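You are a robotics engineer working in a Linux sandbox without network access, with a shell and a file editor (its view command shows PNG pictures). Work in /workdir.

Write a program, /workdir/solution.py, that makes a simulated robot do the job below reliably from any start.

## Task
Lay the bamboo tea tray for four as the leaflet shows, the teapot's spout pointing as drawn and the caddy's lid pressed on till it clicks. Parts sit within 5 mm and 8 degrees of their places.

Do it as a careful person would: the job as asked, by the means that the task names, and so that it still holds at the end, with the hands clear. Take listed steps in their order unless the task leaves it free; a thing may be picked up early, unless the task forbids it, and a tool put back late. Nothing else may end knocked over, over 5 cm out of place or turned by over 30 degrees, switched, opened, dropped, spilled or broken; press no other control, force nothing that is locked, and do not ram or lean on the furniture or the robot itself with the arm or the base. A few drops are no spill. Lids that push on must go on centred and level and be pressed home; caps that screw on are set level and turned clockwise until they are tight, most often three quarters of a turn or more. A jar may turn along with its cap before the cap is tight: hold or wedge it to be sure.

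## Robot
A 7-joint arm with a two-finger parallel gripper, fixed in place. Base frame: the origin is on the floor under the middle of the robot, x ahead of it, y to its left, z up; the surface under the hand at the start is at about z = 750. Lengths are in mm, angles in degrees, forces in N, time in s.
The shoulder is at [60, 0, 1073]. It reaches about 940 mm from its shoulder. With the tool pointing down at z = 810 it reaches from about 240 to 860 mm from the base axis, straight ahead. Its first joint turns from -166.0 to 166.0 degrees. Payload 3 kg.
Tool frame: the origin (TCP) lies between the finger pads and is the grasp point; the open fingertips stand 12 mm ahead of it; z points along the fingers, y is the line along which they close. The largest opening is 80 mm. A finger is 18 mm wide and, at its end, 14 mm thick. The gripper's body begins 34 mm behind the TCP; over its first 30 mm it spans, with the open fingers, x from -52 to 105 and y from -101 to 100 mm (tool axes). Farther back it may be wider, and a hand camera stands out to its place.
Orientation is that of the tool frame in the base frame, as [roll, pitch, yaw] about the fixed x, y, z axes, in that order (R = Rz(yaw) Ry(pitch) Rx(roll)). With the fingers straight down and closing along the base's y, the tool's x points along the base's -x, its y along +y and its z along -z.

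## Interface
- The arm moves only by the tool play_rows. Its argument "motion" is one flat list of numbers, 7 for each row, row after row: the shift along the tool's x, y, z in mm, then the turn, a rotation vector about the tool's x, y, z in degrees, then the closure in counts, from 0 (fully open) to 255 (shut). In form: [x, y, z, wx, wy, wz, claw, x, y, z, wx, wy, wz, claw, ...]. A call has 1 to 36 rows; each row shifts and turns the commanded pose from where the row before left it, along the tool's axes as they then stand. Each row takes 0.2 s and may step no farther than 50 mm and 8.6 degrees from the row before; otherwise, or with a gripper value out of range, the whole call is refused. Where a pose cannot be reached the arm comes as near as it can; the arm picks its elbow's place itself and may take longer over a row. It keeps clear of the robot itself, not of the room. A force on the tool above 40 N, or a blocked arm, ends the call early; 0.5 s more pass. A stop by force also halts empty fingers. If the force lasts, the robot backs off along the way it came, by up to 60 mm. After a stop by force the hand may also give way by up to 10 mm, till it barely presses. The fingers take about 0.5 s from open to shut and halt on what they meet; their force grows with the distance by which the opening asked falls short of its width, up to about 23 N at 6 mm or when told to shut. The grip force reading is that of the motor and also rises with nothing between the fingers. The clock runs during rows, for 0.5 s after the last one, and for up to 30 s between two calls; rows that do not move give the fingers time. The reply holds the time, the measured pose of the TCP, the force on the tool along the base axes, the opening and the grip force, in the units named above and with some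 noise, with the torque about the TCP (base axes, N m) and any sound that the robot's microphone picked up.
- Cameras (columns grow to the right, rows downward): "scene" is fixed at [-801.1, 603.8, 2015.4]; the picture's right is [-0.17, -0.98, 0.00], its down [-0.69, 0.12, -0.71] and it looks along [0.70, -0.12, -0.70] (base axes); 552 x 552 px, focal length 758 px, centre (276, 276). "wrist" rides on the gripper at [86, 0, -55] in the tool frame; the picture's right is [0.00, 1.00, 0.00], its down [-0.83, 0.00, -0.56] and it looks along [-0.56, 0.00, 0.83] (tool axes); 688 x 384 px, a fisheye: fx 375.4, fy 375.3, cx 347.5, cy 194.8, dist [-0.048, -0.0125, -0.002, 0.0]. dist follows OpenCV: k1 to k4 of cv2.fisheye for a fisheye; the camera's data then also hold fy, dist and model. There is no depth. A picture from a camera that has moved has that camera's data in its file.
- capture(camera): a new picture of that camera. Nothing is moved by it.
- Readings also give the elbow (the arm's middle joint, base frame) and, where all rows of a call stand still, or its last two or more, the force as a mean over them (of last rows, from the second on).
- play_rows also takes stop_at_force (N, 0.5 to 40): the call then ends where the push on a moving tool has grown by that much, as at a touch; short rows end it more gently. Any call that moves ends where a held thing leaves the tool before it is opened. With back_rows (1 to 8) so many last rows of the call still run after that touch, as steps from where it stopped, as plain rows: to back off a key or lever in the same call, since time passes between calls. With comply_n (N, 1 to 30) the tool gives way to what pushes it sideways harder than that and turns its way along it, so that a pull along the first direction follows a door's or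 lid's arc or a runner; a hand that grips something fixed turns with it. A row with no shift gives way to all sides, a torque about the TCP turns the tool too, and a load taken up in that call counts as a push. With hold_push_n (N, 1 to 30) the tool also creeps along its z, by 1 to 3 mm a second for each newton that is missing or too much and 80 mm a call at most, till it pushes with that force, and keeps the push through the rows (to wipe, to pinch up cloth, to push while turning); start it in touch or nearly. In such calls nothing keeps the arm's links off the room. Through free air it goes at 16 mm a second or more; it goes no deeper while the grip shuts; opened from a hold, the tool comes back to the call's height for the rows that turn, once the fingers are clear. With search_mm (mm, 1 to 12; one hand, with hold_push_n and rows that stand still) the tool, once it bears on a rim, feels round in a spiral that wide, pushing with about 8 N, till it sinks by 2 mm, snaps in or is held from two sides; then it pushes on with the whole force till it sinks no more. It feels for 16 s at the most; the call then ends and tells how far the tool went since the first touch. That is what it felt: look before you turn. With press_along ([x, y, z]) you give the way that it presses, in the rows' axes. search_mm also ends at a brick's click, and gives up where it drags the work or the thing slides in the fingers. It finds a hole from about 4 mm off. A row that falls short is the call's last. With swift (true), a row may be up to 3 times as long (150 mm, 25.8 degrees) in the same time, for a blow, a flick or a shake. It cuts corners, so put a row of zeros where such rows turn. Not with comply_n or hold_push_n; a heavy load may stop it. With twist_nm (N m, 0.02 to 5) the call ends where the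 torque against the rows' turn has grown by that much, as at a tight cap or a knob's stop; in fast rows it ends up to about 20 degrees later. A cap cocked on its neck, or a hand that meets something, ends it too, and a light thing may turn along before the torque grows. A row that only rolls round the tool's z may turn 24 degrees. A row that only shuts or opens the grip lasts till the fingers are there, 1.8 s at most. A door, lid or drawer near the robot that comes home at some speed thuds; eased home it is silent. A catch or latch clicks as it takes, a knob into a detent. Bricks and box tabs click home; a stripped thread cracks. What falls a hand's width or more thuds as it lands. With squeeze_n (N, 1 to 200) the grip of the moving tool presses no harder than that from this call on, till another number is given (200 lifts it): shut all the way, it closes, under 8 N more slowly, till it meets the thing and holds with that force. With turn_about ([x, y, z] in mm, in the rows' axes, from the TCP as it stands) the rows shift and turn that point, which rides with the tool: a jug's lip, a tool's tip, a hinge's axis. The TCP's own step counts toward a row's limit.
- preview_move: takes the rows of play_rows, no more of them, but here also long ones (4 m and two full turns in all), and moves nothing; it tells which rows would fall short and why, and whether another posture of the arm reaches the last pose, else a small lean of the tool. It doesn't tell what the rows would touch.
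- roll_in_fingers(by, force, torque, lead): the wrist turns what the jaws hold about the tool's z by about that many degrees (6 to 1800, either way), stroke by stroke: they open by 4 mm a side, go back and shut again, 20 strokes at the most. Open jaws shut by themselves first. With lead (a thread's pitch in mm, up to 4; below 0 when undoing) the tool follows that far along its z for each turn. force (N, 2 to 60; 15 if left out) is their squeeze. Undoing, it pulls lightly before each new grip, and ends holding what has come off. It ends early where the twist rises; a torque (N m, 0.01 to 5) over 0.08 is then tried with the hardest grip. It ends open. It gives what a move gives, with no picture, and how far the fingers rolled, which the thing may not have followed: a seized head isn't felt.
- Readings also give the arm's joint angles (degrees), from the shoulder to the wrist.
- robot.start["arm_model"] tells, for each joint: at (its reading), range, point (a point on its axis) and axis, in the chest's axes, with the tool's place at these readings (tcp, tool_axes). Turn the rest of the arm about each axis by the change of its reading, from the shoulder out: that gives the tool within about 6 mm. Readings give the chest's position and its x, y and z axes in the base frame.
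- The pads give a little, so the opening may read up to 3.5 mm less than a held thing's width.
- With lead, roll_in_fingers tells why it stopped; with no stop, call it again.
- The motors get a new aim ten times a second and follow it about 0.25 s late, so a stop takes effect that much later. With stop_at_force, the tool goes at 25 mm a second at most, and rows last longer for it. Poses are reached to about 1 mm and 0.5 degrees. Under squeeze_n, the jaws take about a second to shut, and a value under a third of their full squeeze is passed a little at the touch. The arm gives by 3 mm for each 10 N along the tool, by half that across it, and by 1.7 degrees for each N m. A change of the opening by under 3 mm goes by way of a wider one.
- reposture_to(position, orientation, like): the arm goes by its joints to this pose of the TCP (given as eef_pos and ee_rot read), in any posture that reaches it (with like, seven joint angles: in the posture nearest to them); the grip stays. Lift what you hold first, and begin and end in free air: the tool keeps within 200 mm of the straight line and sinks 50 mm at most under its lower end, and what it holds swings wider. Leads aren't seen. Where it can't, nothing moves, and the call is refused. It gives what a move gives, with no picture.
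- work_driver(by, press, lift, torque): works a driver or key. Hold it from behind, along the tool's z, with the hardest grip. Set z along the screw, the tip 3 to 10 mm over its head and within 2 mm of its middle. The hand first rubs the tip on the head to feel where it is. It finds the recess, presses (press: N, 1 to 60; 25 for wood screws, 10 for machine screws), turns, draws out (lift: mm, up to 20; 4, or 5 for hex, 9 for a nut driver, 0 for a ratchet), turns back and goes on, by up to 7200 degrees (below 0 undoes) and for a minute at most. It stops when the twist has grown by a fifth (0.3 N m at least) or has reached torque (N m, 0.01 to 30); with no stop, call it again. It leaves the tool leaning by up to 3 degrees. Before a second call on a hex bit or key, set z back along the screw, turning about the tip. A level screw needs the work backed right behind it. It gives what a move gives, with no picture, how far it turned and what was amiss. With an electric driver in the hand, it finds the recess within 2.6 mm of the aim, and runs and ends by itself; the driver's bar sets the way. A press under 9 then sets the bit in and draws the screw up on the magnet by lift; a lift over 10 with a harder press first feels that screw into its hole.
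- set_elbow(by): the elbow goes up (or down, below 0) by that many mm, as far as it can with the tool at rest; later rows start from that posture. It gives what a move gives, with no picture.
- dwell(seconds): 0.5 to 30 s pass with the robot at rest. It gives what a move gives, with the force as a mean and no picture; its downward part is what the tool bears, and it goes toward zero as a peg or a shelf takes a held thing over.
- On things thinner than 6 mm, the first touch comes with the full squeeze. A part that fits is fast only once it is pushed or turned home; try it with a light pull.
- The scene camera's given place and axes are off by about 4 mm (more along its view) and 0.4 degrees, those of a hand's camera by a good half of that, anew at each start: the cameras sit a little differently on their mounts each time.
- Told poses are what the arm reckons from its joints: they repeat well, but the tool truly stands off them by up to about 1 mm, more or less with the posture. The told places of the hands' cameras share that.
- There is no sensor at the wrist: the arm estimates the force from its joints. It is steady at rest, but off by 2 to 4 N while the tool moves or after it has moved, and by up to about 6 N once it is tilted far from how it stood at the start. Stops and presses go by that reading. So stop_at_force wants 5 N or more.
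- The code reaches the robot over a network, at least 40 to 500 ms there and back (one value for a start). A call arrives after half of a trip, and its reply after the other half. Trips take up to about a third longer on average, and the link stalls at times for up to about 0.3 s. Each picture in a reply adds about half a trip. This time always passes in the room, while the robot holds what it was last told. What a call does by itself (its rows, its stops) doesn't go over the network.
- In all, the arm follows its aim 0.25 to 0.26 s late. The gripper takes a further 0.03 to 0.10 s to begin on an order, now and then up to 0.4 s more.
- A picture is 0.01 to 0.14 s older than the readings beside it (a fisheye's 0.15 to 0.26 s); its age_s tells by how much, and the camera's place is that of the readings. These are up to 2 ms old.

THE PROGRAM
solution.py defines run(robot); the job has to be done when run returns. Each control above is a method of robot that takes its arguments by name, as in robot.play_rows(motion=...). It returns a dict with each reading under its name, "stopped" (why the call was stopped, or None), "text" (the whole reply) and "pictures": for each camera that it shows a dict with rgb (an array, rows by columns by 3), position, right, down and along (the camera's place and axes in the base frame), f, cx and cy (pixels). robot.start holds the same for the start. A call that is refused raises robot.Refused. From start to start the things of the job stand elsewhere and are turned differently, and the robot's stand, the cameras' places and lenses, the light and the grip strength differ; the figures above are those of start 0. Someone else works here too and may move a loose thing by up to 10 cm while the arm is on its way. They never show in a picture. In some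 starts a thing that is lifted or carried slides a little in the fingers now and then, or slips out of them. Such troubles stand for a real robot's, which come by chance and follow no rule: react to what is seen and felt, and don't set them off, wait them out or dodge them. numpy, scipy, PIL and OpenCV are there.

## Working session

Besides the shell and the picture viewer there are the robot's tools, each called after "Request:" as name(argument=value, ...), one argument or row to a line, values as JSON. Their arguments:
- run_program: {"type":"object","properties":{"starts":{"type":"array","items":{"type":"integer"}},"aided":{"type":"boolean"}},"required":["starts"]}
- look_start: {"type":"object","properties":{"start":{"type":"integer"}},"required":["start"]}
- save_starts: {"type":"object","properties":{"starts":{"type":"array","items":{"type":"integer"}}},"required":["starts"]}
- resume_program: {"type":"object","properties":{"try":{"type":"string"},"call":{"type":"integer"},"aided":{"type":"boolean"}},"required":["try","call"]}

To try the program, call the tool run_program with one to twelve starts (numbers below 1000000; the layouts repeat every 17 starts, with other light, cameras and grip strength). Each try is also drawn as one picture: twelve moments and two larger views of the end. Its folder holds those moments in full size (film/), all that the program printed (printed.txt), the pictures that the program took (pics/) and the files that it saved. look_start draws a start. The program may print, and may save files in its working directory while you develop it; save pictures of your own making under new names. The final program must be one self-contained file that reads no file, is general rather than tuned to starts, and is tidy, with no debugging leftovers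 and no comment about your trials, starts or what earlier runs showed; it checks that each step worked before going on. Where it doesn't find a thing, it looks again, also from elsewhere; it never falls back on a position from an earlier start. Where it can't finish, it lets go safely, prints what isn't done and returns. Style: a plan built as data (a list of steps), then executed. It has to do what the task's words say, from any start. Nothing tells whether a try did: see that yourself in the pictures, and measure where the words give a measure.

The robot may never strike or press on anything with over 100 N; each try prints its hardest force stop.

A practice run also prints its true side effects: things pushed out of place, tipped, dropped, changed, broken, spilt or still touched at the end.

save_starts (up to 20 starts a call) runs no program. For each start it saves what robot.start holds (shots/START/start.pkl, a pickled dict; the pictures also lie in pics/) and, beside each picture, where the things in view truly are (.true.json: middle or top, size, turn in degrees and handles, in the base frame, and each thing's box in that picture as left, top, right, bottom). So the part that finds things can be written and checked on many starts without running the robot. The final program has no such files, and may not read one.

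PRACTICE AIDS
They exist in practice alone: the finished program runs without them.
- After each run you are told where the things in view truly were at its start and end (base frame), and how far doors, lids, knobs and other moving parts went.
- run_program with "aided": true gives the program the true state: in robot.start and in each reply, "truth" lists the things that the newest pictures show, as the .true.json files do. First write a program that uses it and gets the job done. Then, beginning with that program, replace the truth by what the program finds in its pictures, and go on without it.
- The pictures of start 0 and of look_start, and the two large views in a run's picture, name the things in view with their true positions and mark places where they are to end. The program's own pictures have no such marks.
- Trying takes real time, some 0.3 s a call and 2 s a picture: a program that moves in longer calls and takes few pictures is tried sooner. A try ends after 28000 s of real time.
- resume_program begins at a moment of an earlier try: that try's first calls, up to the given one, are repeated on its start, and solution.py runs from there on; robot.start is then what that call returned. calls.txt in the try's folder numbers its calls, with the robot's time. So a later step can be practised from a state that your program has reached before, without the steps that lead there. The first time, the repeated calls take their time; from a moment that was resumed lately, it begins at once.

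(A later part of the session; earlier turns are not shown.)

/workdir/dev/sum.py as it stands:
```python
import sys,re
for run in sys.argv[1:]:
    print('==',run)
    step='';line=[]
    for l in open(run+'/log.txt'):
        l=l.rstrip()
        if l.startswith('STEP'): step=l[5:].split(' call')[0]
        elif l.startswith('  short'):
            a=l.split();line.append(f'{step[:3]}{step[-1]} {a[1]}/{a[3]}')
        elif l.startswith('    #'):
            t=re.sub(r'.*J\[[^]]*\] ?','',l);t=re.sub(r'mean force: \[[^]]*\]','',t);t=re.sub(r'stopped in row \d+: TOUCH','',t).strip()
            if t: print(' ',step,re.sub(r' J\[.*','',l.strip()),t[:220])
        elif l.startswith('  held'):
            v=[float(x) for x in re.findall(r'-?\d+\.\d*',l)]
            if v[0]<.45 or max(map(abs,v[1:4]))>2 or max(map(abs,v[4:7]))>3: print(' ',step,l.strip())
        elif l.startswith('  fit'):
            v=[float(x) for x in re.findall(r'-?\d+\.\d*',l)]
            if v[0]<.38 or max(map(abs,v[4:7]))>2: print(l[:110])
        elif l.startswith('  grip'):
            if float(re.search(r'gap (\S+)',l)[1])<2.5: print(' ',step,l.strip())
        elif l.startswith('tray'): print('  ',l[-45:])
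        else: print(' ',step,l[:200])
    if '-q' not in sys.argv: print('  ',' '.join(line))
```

Request:
run_program(
  starts=[19,20,21,22,24,25,26,27],
  aided=true,
)

```text
start 19: the program ran to its end; ended at 553 s after 322 calls; force stops 0; side effects: none; picture: runs/009_start19/film.png
truly, at the start (base frame, mm): bamboo tea tray middle [526.0, 134.0, 766.0], turned -91.0 degrees; pot dish middle [378.0, 392.0, 762.0], turned -90.0 degrees; teapot middle [478.0, 492.0, 782.0], turned -90.0 degrees; infuser middle [452.0, 629.0, 773.0], turned 143.0 degrees; teapot lid middle [483.0, 369.0, 769.0], turned -90.0 degrees; tea pitcher middle [637.0, 644.0, 781.0], turned -31.0 degrees; tea strainer middle [687.0, 536.0, 760.0], turned 119.0 degrees; tea caddy middle [578.0, -200.0, 785.0], turned -57.0 degrees; coaster middle [350.0, 14.0, 756.0], turned 118.0 degrees; tea cup middle [751.0, -368.0, 767.0], turned 72.0 degrees; coaster middle [474.0, -152.0, 760.0], turned 60.0 degrees; tea cup middle [573.0, -87.0, 771.0], turned -7.0 degrees; coaster middle [430.0, -363.0, 756.0], turned 41.0 degrees; tea cup middle [448.0, -263.0, 771.0], turned 39.0 degrees; coaster middle [385.0, -101.0, 760.0], turned -177.0 degrees; tea cup middle [550.0, -360.0, 767.0], turned -155.0 degrees
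truly, at the end (base frame, mm): bamboo tea tray middle [526.0, 135.0, 766.0], turned -91.0 degrees; pot dish middle [569.0, 232.0, 786.0], turned -113.0 degrees; teapot middle [571.0, 230.0, 811.0], turned -91.0 degrees; infuser middle [569.0, 233.0, 827.0], turned 113.0 degrees; teapot lid middle [571.0, 233.0, 858.0], turned -110.0 degrees; tea pitcher middle [476.0, 462.0, 781.0], turned 127.0 degrees; tea strainer middle [687.0, 536.0, 760.0], turned 119.0 degrees; tea caddy middle [574.0, 14.0, 809.0], turned -37.0 degrees; coaster middle [464.0, 259.0, 784.0], turned 147.0 degrees; tea cup middle [464.0, 259.0, 804.0], turned 132.0 degrees; coaster middle [461.0, 94.0, 784.0], turned 50.0 degrees; tea cup middle [463.0, 177.0, 804.0], turned 62.0 degrees; coaster middle [461.0, 12.0, 784.0], turned 131.0 degrees; tea cup middle [462.0, 94.0, 804.0], turned 98.0 degrees; coaster middle [463.0, 177.0, 784.0], turned -58.0 degrees; tea cup middle [461.0, 13.0, 804.0], turned -95.0 degrees
pitcher: the arm was stopped on its way (stopped in row 20: the held thing left the tool; the commanded pose is now the measured one)
pitcher: the pitcher was not found
coaster 3: the coaster has just been moved

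start 20: the program ran to its end; ended at 619 s after 329 calls; force stops 0; side effects: none; picture: runs/009_start20/film.png
truly, at the start (base frame, mm): bamboo tea tray middle [601.0, 79.0, 766.0], turned -92.0 degrees; pot dish middle [423.0, 335.0, 762.0], turned -87.0 degrees; teapot middle [494.0, 593.0, 778.0], turned -91.0 degrees; infuser middle [376.0, 485.0, 777.0], turned 40.0 degrees; teapot lid middle [527.0, 405.0, 769.0], turned -71.0 degrees; tea pitcher middle [621.0, 436.0, 785.0], turned 168.0 degrees; tea strainer middle [745.0, 512.0, 760.0], turned 80.0 degrees; tea caddy middle [612.0, -300.0, 785.0], turned -122.0 degrees; coaster middle [397.0, 107.0, 756.0], turned -51.0 degrees; tea cup middle [821.0, -384.0, 767.0], turned 17.0 degrees; coaster middle [492.0, -191.0, 760.0], turned 159.0 degrees; tea cup middle [745.0, -208.0, 767.0], turned 25.0 degrees; coaster middle [400.0, -37.0, 756.0], turned -92.0 degrees; tea cup middle [489.0, -303.0, 771.0], turned -18.0 degrees; coaster middle [524.0, -434.0, 756.0], turned -133.0 degrees; tea cup middle [582.0, -166.0, 771.0], turned -126.0 degrees
truly, at the end (base frame, mm): bamboo tea tray middle [602.0, 79.0, 766.0], turned -92.0 degrees; pot dish middle [649.0, 175.0, 786.0], turned -119.0 degrees; teapot middle [649.0, 175.0, 811.0], turned -92.0 degrees; infuser middle [650.0, 177.0, 827.0], turned 6.0 degrees; teapot lid middle [650.0, 177.0, 858.0], turned -93.0 degrees; tea pitcher middle [649.0, 47.0, 809.0], turned 166.0 degrees; tea strainer middle [649.0, 48.0, 842.0], turned -122.0 degrees; tea caddy middle [646.0, -42.0, 809.0], turned -94.0 degrees; coaster middle [542.0, 204.0, 784.0], turned -42.0 degrees; tea cup middle [542.0, 204.0, 804.0], turned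 -14.0 degrees; coaster middle [536.0, 41.0, 784.0], turned 137.0 degrees; tea cup middle [539.0, 123.0, 804.0], turned 62.0 degrees; coaster middle [539.0, 122.0, 784.0], turned -114.0 degrees; tea cup middle [536.0, 41.0, 804.0], turned 40.0 degrees; coaster middle [533.0, -41.0, 784.0], turned -55.0 degrees; tea cup middle [534.0, -40.0, 804.0], turned -109.0 degrees
infuser: the infuser has just been moved

start 21: the program ran to its end; ended at 609 s after 334 calls; force stops 0; side effects: none; picture: runs/009_start21/film.png
truly, at the start (base frame, mm): bamboo tea tray middle [623.0, 84.0, 766.0], turned -90.0 degrees; pot dish middle [478.0, 342.0, 762.0], turned -90.0 degrees; teapot middle [578.0, 442.0, 782.0], turned -90.0 degrees; infuser middle [580.0, 620.0, 773.0], turned -146.0 degrees; teapot lid middle [474.0, 441.0, 769.0], turned 95.0 degrees; tea pitcher middle [676.0, 450.0, 785.0], turned 137.0 degrees; tea strainer middle [698.0, 342.0, 764.0], turned -19.0 degrees; tea caddy middle [806.0, -246.0, 781.0], turned -168.0 degrees; coaster middle [639.0, -149.0, 760.0], turned -41.0 degrees; tea cup middle [803.0, -76.0, 767.0], turned 103.0 degrees; coaster middle [458.0, -54.0, 756.0], turned -143.0 degrees; tea cup middle [794.0, -171.0, 767.0], turned -99.0 degrees; coaster middle [487.0, -425.0, 756.0], turned -153.0 degrees; tea cup middle [565.0, -295.0, 771.0], turned 138.0 degrees; coaster middle [448.0, 44.0, 756.0], turned 138.0 degrees; tea cup middle [654.0, -232.0, 771.0], turned 109.0 degrees
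truly, at the end (base frame, mm): bamboo tea tray middle [623.0, 84.0, 766.0], turned -90.0 degrees; pot dish middle [666.0, 182.0, 786.0], turned -110.0 degrees; teapot middle [667.0, 181.0, 811.0], turned -90.0 degrees; infuser middle [666.0, 182.0, 827.0], turned -177.0 degrees; teapot lid middle [667.0, 183.0, 858.0], turned 65.0 degrees; tea pitcher middle [671.0, 54.0, 809.0], turned 128.0 degrees; tea strainer middle [671.0, 54.0, 842.0], turned -49.0 degrees; tea caddy middle [672.0, -36.0, 809.0], turned -138.0 degrees; coaster middle [559.0, 43.0, 784.0], turned -91.0 degrees; tea cup middle [560.0, 208.0, 804.0], turned 113.0 degrees; coaster middle [559.0, 126.0, 784.0], turned -133.0 degrees; tea cup middle [559.0, 126.0, 804.0], turned -59.0 degrees; coaster middle [559.0, -39.0, 784.0], turned -73.0 degrees; tea cup middle [559.0, 43.0, 804.0], turned -172.0 degrees; coaster middle [560.0, 207.0, 784.0], turned 165.0 degrees; tea cup middle [559.0, -39.0, 804.0], turned 109.0 degrees
coaster 1: the arm was stopped on its way (stopped in row 9: the held thing left the tool; the commanded pose is now the measured one)

start 22: the program ran to its end; ended at 326 s after 169 calls; force stops 0; side effects: none; picture: runs/009_start22/film.png
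truly, at the start (base frame, mm): bamboo tea tray middle [416.0, 394.0, 766.0], turned -45.0 degrees; pot dish middle [160.0, 487.0, 762.0], turned -153.0 degrees; teapot middle [40.0, 580.0, 782.0], turned 144.0 degrees; infuser middle [60.0, 792.0, 773.0], turned -70.0 degrees; teapot lid middle [239.0, 560.0, 769.0], turned -148.0 degrees; tea pitcher middle [138.0, 845.0, 781.0], turned 47.0 degrees; tea strainer middle [241.0, 671.0, 764.0], turned -45.0 degrees; tea caddy middle [657.0, 174.0, 785.0], turned 126.0 degrees; coaster middle [281.0, 276.0, 756.0], turned -27.0 degrees; tea cup middle [789.0, 282.0, 767.0], turned -66.0 degrees; coaster middle [767.0, 30.0, 756.0], turned 38.0 degrees; tea cup middle [602.0, 264.0, 771.0], turned -172.0 degrees; coaster middle [386.0, 172.0, 756.0], turned 122.0 degrees; tea cup middle [543.0, 27.0, 771.0], turned 146.0 degrees; coaster middle [691.0, -115.0, 756.0], turned 11.0 degrees; tea cup middle [839.0, 124.0, 767.0], turned -170.0 degrees
truly, at the end (base frame, mm): bamboo tea tray middle [416.0, 394.0, 766.0], turned -45.0 degrees; pot dish middle [377.0, 494.0, 786.0], turned -169.0 degrees; teapot middle [379.0, 493.0, 811.0], turned -45.0 degrees; infuser middle [378.0, 493.0, 827.0], turned -95.0 degrees; teapot lid middle [378.0, 495.0, 858.0], turned -134.0 degrees; tea pitcher middle [472.0, 407.0, 809.0], turned -129.0 degrees; tea strainer middle [248.0, 668.0, 764.0], turned -46.0 degrees; tea caddy middle [535.0, 345.0, 809.0], turned 150.0 degrees; coaster middle [281.0, 276.0, 756.0], turned -27.0 degrees; tea cup middle [789.0, 282.0, 767.0], turned -66.0 degrees; coaster middle [767.0, 30.0, 756.0], turned 38.0 degrees; tea cup middle [602.0, 264.0, 771.0], turned -172.0 degrees; coaster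 middle [386.0, 172.0, 756.0], turned 122.0 degrees; tea cup middle [543.0, 27.0, 771.0], turned 146.0 degrees; tea cup middle [839.0, 124.0, 767.0], turned -170.0 degrees; caddy lid middle [626.0, 316.0, 768.0], turned 18.0 degrees
caddy lid: the caddy lid came to rest 7 mm over its place
CRASH

start 24: the program ran to its end; ended at 586 s after 355 calls; force stops 0; side effects: none; picture: runs/009_start24/film.png
truly, at the start (base frame, mm): bamboo tea tray middle [580.0, 74.0, 766.0], turned -90.0 degrees; pot dish middle [387.0, 89.0, 758.0], turned 173.0 degrees; teapot middle [528.0, 442.0, 782.0], turned -90.0 degrees; infuser middle [504.0, 563.0, 773.0], turned -106.0 degrees; teapot lid middle [395.0, 369.0, 769.0], turned 112.0 degrees; tea pitcher middle [623.0, 401.0, 785.0], turned -46.0 degrees; tea strainer middle [735.0, 492.0, 760.0], turned -152.0 degrees; tea caddy middle [658.0, -318.0, 785.0], turned -90.0 degrees; coaster middle [471.0, -417.0, 756.0], turned 177.0 degrees; tea cup middle [836.0, -322.0, 767.0], turned -137.0 degrees; coaster middle [580.0, -330.0, 760.0], turned 159.0 degrees; tea cup middle [633.0, -156.0, 771.0], turned -107.0 degrees; coaster middle [408.0, -236.0, 760.0], turned 101.0 degrees; tea cup middle [592.0, -240.0, 771.0], turned 94.0 degrees; coaster middle [514.0, -253.0, 760.0], turned -89.0 degrees; tea cup middle [758.0, -284.0, 767.0], turned -90.0 degrees
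truly, at the end (base frame, mm): bamboo tea tray middle [580.0, 74.0, 766.0], turned -90.0 degrees; pot dish middle [623.0, 172.0, 786.0], turned 173.0 degrees; teapot middle [623.0, 171.0, 811.0], turned -90.0 degrees; infuser middle [623.0, 173.0, 827.0], turned -124.0 degrees; teapot lid middle [624.0, 174.0, 858.0], turned 83.0 degrees; tea pitcher middle [628.0, 44.0, 809.0], turned -45.0 degrees; tea strainer middle [628.0, 44.0, 842.0], turned 19.0 degrees; tea caddy middle [629.0, -46.0, 809.0], turned -60.0 degrees; coaster middle [515.0, -48.0, 784.0], turned 177.0 degrees; tea cup middle [515.0, 197.0, 804.0], turned 113.0 degrees; coaster middle [516.0, 33.0, 784.0], turned -151.0 degrees; tea cup middle [515.0, 115.0, 804.0], turned -47.0 degrees; coaster middle [516.0, 197.0, 784.0], turned 141.0 degrees; tea cup middle [515.0, 33.0, 804.0], turned 143.0 degrees; coaster middle [516.0, 115.0, 784.0], turned -38.0 degrees; tea cup middle [515.0, -49.0, 804.0], turned -89.0 degrees
pot dish: the fingers met something at the pot dish
pot dish: the fingers met something at the pot dish
infuser: the infuser has just been moved

start 25: the program ran to its end; ended at 581 s after 319 calls; force stops 0; side effects: none; picture: runs/009_start25/film.png
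truly, at the start (base frame, mm): bamboo tea tray middle [452.0, 429.0, 766.0], turned -45.0 degrees; pot dish middle [167.0, 509.0, 762.0], turned -45.0 degrees; teapot middle [9.0, 666.0, 778.0], turned -137.0 degrees; infuser middle [69.0, 801.0, 773.0], turned 121.0 degrees; teapot lid middle [65.0, 552.0, 769.0], turned 78.0 degrees; tea pitcher middle [221.0, 784.0, 785.0], turned 12.0 degrees; tea strainer middle [294.0, 726.0, 764.0], turned 127.0 degrees; tea caddy middle [779.0, 323.0, 781.0], turned 135.0 degrees; coaster middle [354.0, 277.0, 756.0], turned -49.0 degrees; tea cup middle [619.0, 270.0, 771.0], turned -39.0 degrees; coaster middle [407.0, 220.0, 756.0], turned 54.0 degrees; tea cup middle [814.0, 86.0, 767.0], turned -134.0 degrees; coaster middle [718.0, 7.0, 756.0], turned -155.0 degrees; tea cup middle [649.0, 70.0, 771.0], turned -117.0 degrees; coaster middle [611.0, 164.0, 760.0], turned 138.0 degrees; tea cup middle [679.0, 350.0, 771.0], turned -91.0 degrees
truly, at the end (base frame, mm): bamboo tea tray middle [452.0, 429.0, 766.0], turned -45.0 degrees; pot dish middle [412.0, 529.0, 786.0], turned -20.0 degrees; teapot middle [414.0, 529.0, 811.0], turned -45.0 degrees; infuser middle [413.0, 532.0, 827.0], turned 97.0 degrees; teapot lid middle [414.0, 532.0, 858.0], turned 43.0 degrees; tea pitcher middle [507.0, 443.0, 809.0], turned -53.0 degrees; tea strainer middle [508.0, 444.0, 842.0], turned 122.0 degrees; tea caddy middle [572.0, 379.0, 809.0], turned 150.0 degrees; coaster middle [320.0, 472.0, 784.0], turned -74.0 degrees; tea cup middle [320.0, 472.0, 804.0], turned -34.0 degrees; coaster middle [378.0, 413.0, 784.0], turned 90.0 degrees; tea cup middle [378.0, 413.0, 804.0], turned -69.0 degrees; coaster middle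 [494.0, 297.0, 784.0], turned -130.0 degrees; tea cup middle [436.0, 355.0, 804.0], turned -102.0 degrees; coaster middle [435.0, 355.0, 784.0], turned 133.0 degrees; tea cup middle [493.0, 297.0, 804.0], turned -16.0 degrees

start 26: the program ran to its end; ended at 652 s after 364 calls; force stops 0; side effects: none; picture: runs/009_start26/film.png
truly, at the start (base frame, mm): bamboo tea tray middle [573.0, 84.0, 766.0], turned -90.0 degrees; pot dish middle [428.0, 342.0, 762.0], turned -90.0 degrees; teapot middle [528.0, 442.0, 782.0], turned -90.0 degrees; infuser middle [389.0, 501.0, 777.0], turned 127.0 degrees; teapot lid middle [528.0, 639.0, 765.0], turned -163.0 degrees; tea pitcher middle [738.0, 484.0, 781.0], turned 160.0 degrees; tea strainer middle [637.0, 553.0, 761.0], turned 160.0 degrees; tea caddy middle [658.0, -318.0, 785.0], turned -90.0 degrees; coaster middle [392.0, 214.0, 756.0], turned 138.0 degrees; tea cup middle [595.0, -416.0, 767.0], turned -24.0 degrees; coaster middle [423.0, -235.0, 760.0], turned 127.0 degrees; tea cup middle [761.0, -345.0, 767.0], turned 83.0 degrees; coaster middle [408.0, -421.0, 756.0], turned -107.0 degrees; tea cup middle [541.0, -234.0, 771.0], turned -62.0 degrees; coaster middle [371.0, -38.0, 756.0], turned -19.0 degrees; tea cup middle [678.0, -225.0, 771.0], turned -164.0 degrees
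truly, at the end (base frame, mm): bamboo tea tray middle [573.0, 84.0, 766.0], turned -90.0 degrees; pot dish middle [616.0, 182.0, 786.0], turned -111.0 degrees; teapot middle [617.0, 181.0, 811.0], turned -90.0 degrees; infuser middle [617.0, 183.0, 827.0], turned 88.0 degrees; teapot lid middle [618.0, 182.0, 858.0], turned 167.0 degrees; tea pitcher middle [621.0, 54.0, 809.0], turned -10.0 degrees; tea strainer middle [571.0, 564.0, 760.0], turned 12.0 degrees; tea caddy middle [622.0, -37.0, 809.0], turned -61.0 degrees; coaster middle [510.0, 207.0, 784.0], turned 128.0 degrees; tea cup middle [510.0, 208.0, 804.0], turned 31.0 degrees; coaster middle [510.0, 42.0, 784.0], turned 117.0 degrees; tea cup middle [511.0, 126.0, 804.0], turned 123.0 degrees; coaster middle [510.0, -39.0, 784.0], turned -97.0 degrees; tea cup middle [510.0, 43.0, 804.0], turned -42.0 degrees; coaster middle [510.0, 125.0, 784.0], turned 24.0 degrees; tea cup middle [509.0, -39.0, 804.0], turned -164.0 degrees
teapot: the teapot does not sit on its place
strainer: the arm was stopped on its way (stopped in row 11: the held thing left the tool; the commanded pose is now the measured one)
strainer: the strainer is not where it was
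strainer: the strainer is not where it was
strainer: the strainer is not where it was

start 27: the program ran to its end; ended at 547 s after 323 calls; force stops 0; side effects: none; picture: runs/009_start27/film.png
truly, at the start (base frame, mm): bamboo tea tray middle [310.0, 429.0, 766.0], turned -45.0 degrees; pot dish middle [15.0, 529.0, 762.0], turned 135.0 degrees; teapot middle [-123.0, 729.0, 778.0], turned -2.0 degrees; infuser middle [82.0, 656.0, 777.0], turned 72.0 degrees; teapot lid middle [126.0, 351.0, 765.0], turned -75.0 degrees; tea pitcher middle [25.0, 828.0, 781.0], turned -6.0 degrees; tea strainer middle [223.0, 769.0, 760.0], turned 103.0 degrees; tea caddy middle [633.0, 243.0, 785.0], turned 60.0 degrees; coaster middle [545.0, 190.0, 760.0], turned 33.0 degrees; tea cup middle [684.0, 315.0, 767.0], turned 53.0 degrees; coaster middle [278.0, 216.0, 756.0], turned -93.0 degrees; tea cup middle [503.0, 289.0, 771.0], turned -115.0 degrees; coaster middle [415.0, 104.0, 760.0], turned 126.0 degrees; tea cup middle [464.0, 222.0, 771.0], turned 113.0 degrees; tea cup middle [461.0, 499.0, 767.0], turned -31.0 degrees; caddy lid middle [197.0, 648.0, 761.0], turned -45.0 degrees
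truly, at the end (base frame, mm): bamboo tea tray middle [310.0, 429.0, 766.0], turned -45.0 degrees; pot dish middle [271.0, 528.0, 786.0], turned 120.0 degrees; teapot middle [273.0, 529.0, 811.0], turned -45.0 degrees; infuser middle [270.0, 529.0, 827.0], turned 49.0 degrees; teapot lid middle [272.0, 530.0, 858.0], turned -87.0 degrees; tea pitcher middle [365.0, 442.0, 809.0], turned -171.0 degrees; tea strainer middle [366.0, 443.0, 842.0], turned 78.0 degrees; tea caddy middle [430.0, 380.0, 809.0], turned 85.0 degrees; coaster middle [294.0, 356.0, 784.0], turned 88.0 degrees; tea cup middle [178.0, 472.0, 804.0], turned 88.0 degrees; coaster middle [178.0, 472.0, 784.0], turned -57.0 degrees; tea cup middle [236.0, 414.0, 804.0], turned -43.0 degrees; coaster middle [236.0, 414.0, 784.0], turned -179.0 degrees; tea cup middle [294.0, 356.0, 804.0], turned 148.0 degrees; coaster middle [352.0, 297.0, 784.0], turned 180.0 degrees; tea cup middle [352.0, 297.0, 804.0], turned -56.0 degrees
```

```bash
cd /workdir; python3 dev/sum.py runs/009_start* | cut -c1-260
```

```text
== runs/009_start19
   . -21.][-0. -0.  0.]'] 16 (0.5, 'teapot lid')
  pot dish held v14 merit 0.71 foot d[-0.3  5.6  8.9] turn [-14.6  -0.8   0.1] o8.0
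  pot dish held v15 merit 0.69 foot d[0.6 2.8 4.5] turn [-5.9  0.   0.9] o7.0
  pitcher #125 play n34 t231.1 p[602.1, 329.7, 946.2] F[-2.2, -1.0, 0.2] o0.0 g33.7 heard: thud stopped in row 20: the held thing left the tool; the commanded pose is now the measured one
  pitcher   SETBACK in set_down the arm was stopped on its way (stopped in row 20: the held thing left the tool; the commanded pose is now the measured one)
  pitcher   SETBACK in lay the arm was stopped on its way (stopped in row 20: the held thing left the tool; the commanded pose is now the measured one)
  pitcher   stock missing ['pitcher']
  pitcher   stock missing ['pitcher']
  pitcher   SETBACK in lay the pitcher was not found
  caddy lid #164 play n26 t297.2 p[574.4, 14.3, 858.1] F[-0.4, 1.0, 1.1] o16.0 g0.0 heard: snap
  fit coaster v[57] merit -0.26 at [ 473.  -149.8  754. ] d[-1.8  2.3  0. ] [-0. -0. -0.]
  coaster 3   SETBACK in take the coaster has just been moved
  coaster 3   SETBACK in lay the coaster has just been moved
  fit coaster v[58, 59] merit -0.27 at [ 470.7 -154.8  754. ] d[-4.  -2.7 -0. ] [-0. -0. -0.]
  coaster 3   stock missing ['pitcher']
   poth -0.5/2 teat 0.3/2 infr 2.1/3 tead 1.2/2 cady 0.4/2 cadd 1.8/2 coa1 1.0/2 coa2 0.7/2 coa3 0.3/2 coa4 0.7/2 grep 0.6/2 whip 0.1/2 blup 0.3/2 yelp -0.2/2
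== runs/009_start20
   2.5 -21. ][0. 0. 2.]'] 16 (0.54, 'green cup')
  pot dish held v14 merit 0.74 foot d[-1.  -4.2  6.3] turn [12.1  0.2  1.5] o7.0
  fit infuser v[22] merit 0.06 at [373.  485.2 754. ] d[-1.9 -0.2 -0. ] [0. 0. 0.]
  infuser   SETBACK in take the infuser has just been moved
  infuser   SETBACK in lay the infuser has just been moved
  fit infuser v[23, 24] merit 0.08 at [371.3 487.8 754. ] d[-3.6  2.4 -0. ] [-0. -0. -0.]
  infuser   stock missing []
  caddy lid #163 play n26 t314.8 p[644.8, -41.0, 857.8] F[-2.2, 0.4, 2.1] o16.4 g0.1 heard: snap
   poth 0.3/2 teat -0.0/2 infr 0.6/3 tead 1.5/2 cady -0.0/2 pitr 0.1/2 cadd 1.3/2 strr 0.6/2 coa1 0.5/2 coa2 0.6/2 coa3 0.8/2 coa4 0.3/2 grep 0.5/2 whip 0.8/2 blup 0.8/2 yelp 0.4/2
== runs/009_start21
   . 0. 0.]'] 16 (np.float32(0.53), 'green cup')
  pot dish held v14 merit 0.70 foot d[-0.7  4.7  7. ] turn [-13.3  -0.5  -0.6] o8.5
  caddy lid #148 play n2 t288.5 p[674.0, -36.4, 849.1] F[1.6, 0.1, 0.7] o62.8 g0.0 heard: snap
  coaster 1 #184 play n13 t353.2 p[507.8, 133.7, 822.9] F[-1.4, -1.1, -3.0] o0.0 g21.0 stopped in row 9: the held thing left the tool; the commanded pose is now the measured one
  coaster 1   SETBACK in set_down the arm was stopped on its way (stopped in row 9: the held thing left the tool; the commanded pose is now the measured one)
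  coaster 1   SETBACK in lay the arm was stopped on its way (stopped in row 9: the held thing left the tool; the commanded pose is now the measured one)
  coaster 1   stock missing []
   poth -0.3/2 teat 0.5/2 infr 0.6/3 tead 0.9/2 cady 0.6/2 pitr 0.1/2 cadd 0.3/2 strr 0.3/2 coa1 1.0/2 coa2 0.7/2 coa3 0.6/2 coa4 0.3/2 grep 1.1/2 whip 0.5/2 blup 0.4/2 yelp 0.6/2
== runs/009_start22
     -21. ][ 0. -0. -0.]'] 16 (0.51, 'blue cup')
  pot dish held v14 merit 0.70 foot d[-0.3  6.   9.5] turn [-16.   -0.8   0.1] o7.8
  caddy lid grip [45. -5.  1.] gap -1.0 stretch 605 twist -22
  caddy lid held v39 merit 0.42 foot d[ 1.2 -0.4  0.3] turn [-0.5 -0.6 -0. ] o53.5
  caddy lid held v40 merit 0.43 foot d[ 0.2 -0.2 -0.1] turn [-0.1  1.5 -0. ] o53.5
  caddy lid   SETBACK in set_down the caddy lid came to rest 7 mm over its place
  caddy lid   SETBACK in lay the caddy lid came to rest 7 mm over its place
  caddy lid #169 play n22 t325.8 p[534.8, 347.1, 914.2] F[0.8, 2.0, -0.6] o0.0 g16.4 stopped in row 5: the held thing left the tool; the commanded pose is now the measured one
  caddy lid Traceback (most recent call last):
  caddy lid   File "solution.py", line 1396, in g
  caddy lid     try: r = f(s, *a, **k)
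  caddy lid              ~^^^^^^^^^^^^
  caddy lid   File "solution.py", line 1270, in set_down
  caddy lid     raise Setback(f'the {step.kind.name} came to rest {proud:.0f} mm over its place')
  caddy lid <run_path>.Setback: the caddy lid came to rest 7 mm over its place
  caddy lid 
  caddy lid During handling of the above exception, another exception occurred:
  caddy lid 
  caddy lid Traceback (most recent call last):
  caddy lid   File "solution.py", line 1141, in travel
  caddy lid     self.go(*stops, pace=45 if self.held is None else 35, rest=True)
  caddy lid     ~~~~~~~^^^^^^^^^^^^^^^^^^^^^^^^^^^^^^^^^^^^^^^^^^^^^^^^^^^^^^^^^
  caddy lid   File "solution.py", line 1126, in go
  caddy lid     raise Setback(f"the arm was stopped on its way ({self.arm.reply['stopped']})")
  caddy lid <run_path>.Setback: the arm was stopped on its way (stopped in row 5: the held thing left the tool; the commanded pose is now the measured one)
  caddy lid 
   poth -0.2/2 teat -0.2/2 infr 1.0/3 tead 1.4/2 cady 0.1/2 pitr 0.6/2 cadd 7.6/2 cadd 7.5/20
== runs/009_start24
   -21. ][-0.  0. -0.]'] 16 (0.49, 'yellow cup')
  pot dish   SETBACK in take the fingers met something at the pot dish
  pot dish   SETBACK in lay the fingers met something at the pot dish
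  pot dish   stock missing []
  pot dish   SETBACK in take the fingers met something at the pot dish
  pot dish   SETBACK in lay the fingers met something at the pot dish
  pot dish   stock missing []
  pot dish held v22 merit 0.78 foot d[-1.   3.4  5.9] turn [-8.9 -0.2 -1.1] o9.6
  fit infuser v[30] merit 0.03 at [503.3 563.6 750. ] d[-1.3  0.  -0. ] [ 0.  0. -0.]
  infuser   SETBACK in take the infuser has just been moved
  infuser   SETBACK in lay the infuser has just been moved
  fit infuser v[31, 32] merit 0.07 at [505.  558.5 750. ] d[ 0.4 -5.1  0. ] [ 0.  0. -0.]
  infuser   stock missing []
  caddy   TRAY moved [-0.3 -2.2  0.2][-0.   0.  -0.1]
  caddy lid #189 play n26 t313.1 p[628.6, -45.6, 858.0] F[0.3, 1.2, 3.8] o15.6 g0.0 heard: snap
  coaster 1   TRAY moved [-0.7  1.2 -0.3][-0.   0.  -0.2]
  green cup   TRAY moved [ 0.   1.  -0.3][ 0.  -0.   0.1]
   poth -0.4/2 teat 1.1/2 infr 2.0/3 tead 2.1/2 cady 0.6/2 pitr 0.4/2 cadd 1.0/2 strr 0.4/2 coa1 0.9/2 coa2 0.9/2 coa3 0.5/2 coa4 0.3/2 grep 0.2/2 whip -0.2/2 blup 0.2/2 yelp -0.1/2
== runs/009_start25
   .5 -21. ][0. 0. 0.]'] 16 (0.46, 'teapot lid')
  fit pot dish v[12] merit 0.71 at [167.3 508.8 754. ] d[2.2 1.1 0. ] [ 0. -0.  0.]
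  pot dish held v14 merit 0.67 foot d[-0.2  4.9  6.8] turn [-13.6   0.3  -0.5] o8.7
  caddy   TRAY moved [-0.3 -1.7  0.5][-0.  0.  0.]
  caddy lid #153 play n26 t295.3 p[571.0, 378.7, 856.9] F[-0.5, -0.5, 0.7] o16.3 g0.1 heard: snap
  coaster 1   TRAY moved [-0.8  1.4 -0.2][-0.   0.  -0.2]
  coaster 3   TRAY moved [-0.5 -1.   0.5][ 0.  0. -0.]
  green cup   TRAY moved [ 0.1  2.  -0.2][-0.   0.  -0.1]
   poth -0.8/2 teat 0.4/2 infr 1.6/3 tead 0.9/2 cady 0.2/2 pitr 0.7/2 cadd 0.8/2 strr 0.3/2 coa1 1.0/2 coa2 0.4/2 coa3 0.4/2 coa4 0.5/2 grep 0.1/2 whip 0.0/2 blup 0.4/2 yelp 0.1/2
== runs/009_start26
    -21. ][ 0. -0. -0.]'] 16 (0.44, 'white cup')
  pot dish held v14 merit 0.64 foot d[-0.9  4.   6. ] turn [-10.   -0.6  -0.9] o7.2
  teapot held v19 merit 0.31 foot d[0.8 0.1 0.7] turn [ 0.  -0.1 -0. ] o77.4
  teapot   SETBACK in lay the teapot does not sit on its place
  teapot   stock missing []
  caddy lid #177 play n26 t341.7 p[622.3, -37.0, 858.8] F[0.4, -1.0, 2.6] o15.9 g0.8 heard: snap
  strainer #190 play n27 t363.6 p[638.7, 490.3, 919.5] F[2.9, -0.8, 2.0] o0.0 g21.6 heard: thud stopped in row 11: the held thing left the tool; the commanded pose is now the measured one
  strainer   SETBACK in set_down the arm was stopped on its way (stopped in row 11: the held thing left the tool; the commanded pose is now the measured one)
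  strainer   SETBACK in lay the arm was stopped on its way (stopped in row 11: the held thing left the tool; the commanded pose is now the measured one)
  strainer   stock missing []
  fit strainer v[51] merit 0.27 at [570.1 555.1 750. ] d[-0.1 -3.2  0. ] [ 0. -0. -0.]
  strainer   SETBACK in take the strainer is not where it was
  strainer   SETBACK in lay the strainer is not where it was
  fit strainer v[52, 53] merit 0.33 at [568.5 561.8 750. ] d[-1.6  3.4  0. ] [ 0. -0.  0.]
  strainer   stock missing []
  fit strainer v[54] merit 0.25 at [568.5 561.9 750. ] d[-0.   0.1 -0. ] [-0. -0. -0.]
  strainer   SETBACK in take the strainer is not where it was
  strainer   SETBACK in lay the strainer is not where it was
  fit strainer v[55, 56] merit 0.34 at [568.7 562.1 750. ] d[0.2 0.3 0. ] [-0. -0. -0.]
  strainer   stock missing []
  fit strainer v[57] merit 0.28 at [568.2 559.5 750. ] d[-0.5 -2.5 -0. ] [-0.  0.  0.]
  strainer   SETBACK in take the strainer is not where it was
  strainer   SETBACK in lay the strainer is not where it was
  fit strainer v[58, 59] merit 0.33 at [568.1 561.2 750. ] d[-0.6 -0.9  0. ] [-0.  0.  0.]
  strainer   stock missing []
  fit white cup v[80] merit 0.61 at [ 762.5 -344.   750. ] d[ 2.5  0.3 -0. ] [ 0.  0. -0.]
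   poth -0.5/2 teat 0.9/2 teat -0.3/2 infr 1.3/3 tead 1.8/2 cady 0.2/2 pitr 0.8/2 cadd 1.8/2 coa1 0.7/2 coa2 0.9/2 coa3 0.6/2 coa4 0.4/2 grep 0.9/2 whip 0.7/2 blup 0.4/2 yelp 0.7/2
== runs/009_start27
     -21. ][ 0. -0. -0.]'] 16 (0.41, 'blue cup')
  pot dish held v14 merit 0.72 foot d[-0.6  2.9  4.3] turn [-8.  -0.2 -0.7] o7.3
  pot dish held v15 merit 0.54 foot d[0.7 1.8 2.7] turn [-4.4  1.4 -0.3] o6.8
  teapot lid held v27 merit 0.59 foot d[ 0.6 -0.2  2.9] turn [ 0.1 -0.5  0. ] o14.3
  fit teapot lid v[29] merit 0.37 at [271.4 529.9 841.8] d[-0.   1.2 -0. ] [ 0.  0. -0.]
  caddy lid   TRAY moved [-0.4  0.2  1.1][0. 0. 0.]
  caddy lid #157 play n26 t285.8 p[430.3, 379.5, 857.5] F[-0.8, -1.8, 1.2] o15.7 g0.1 heard: snap
   poth -0.1/2 teat 0.5/2 infr 1.9/3 tead 2.3/2 tead 1.7/2 cady 0.3/2 pitr -0.3/2 cadd 0.2/2 strr 0.5/2 coa1 0.8/2 coa2 0.6/2 coa3 0.2/2 coa4 0.2/2 grep 0.8/2 whip 0.5/2 blup 0.5/2 yelp -1.1/2
```

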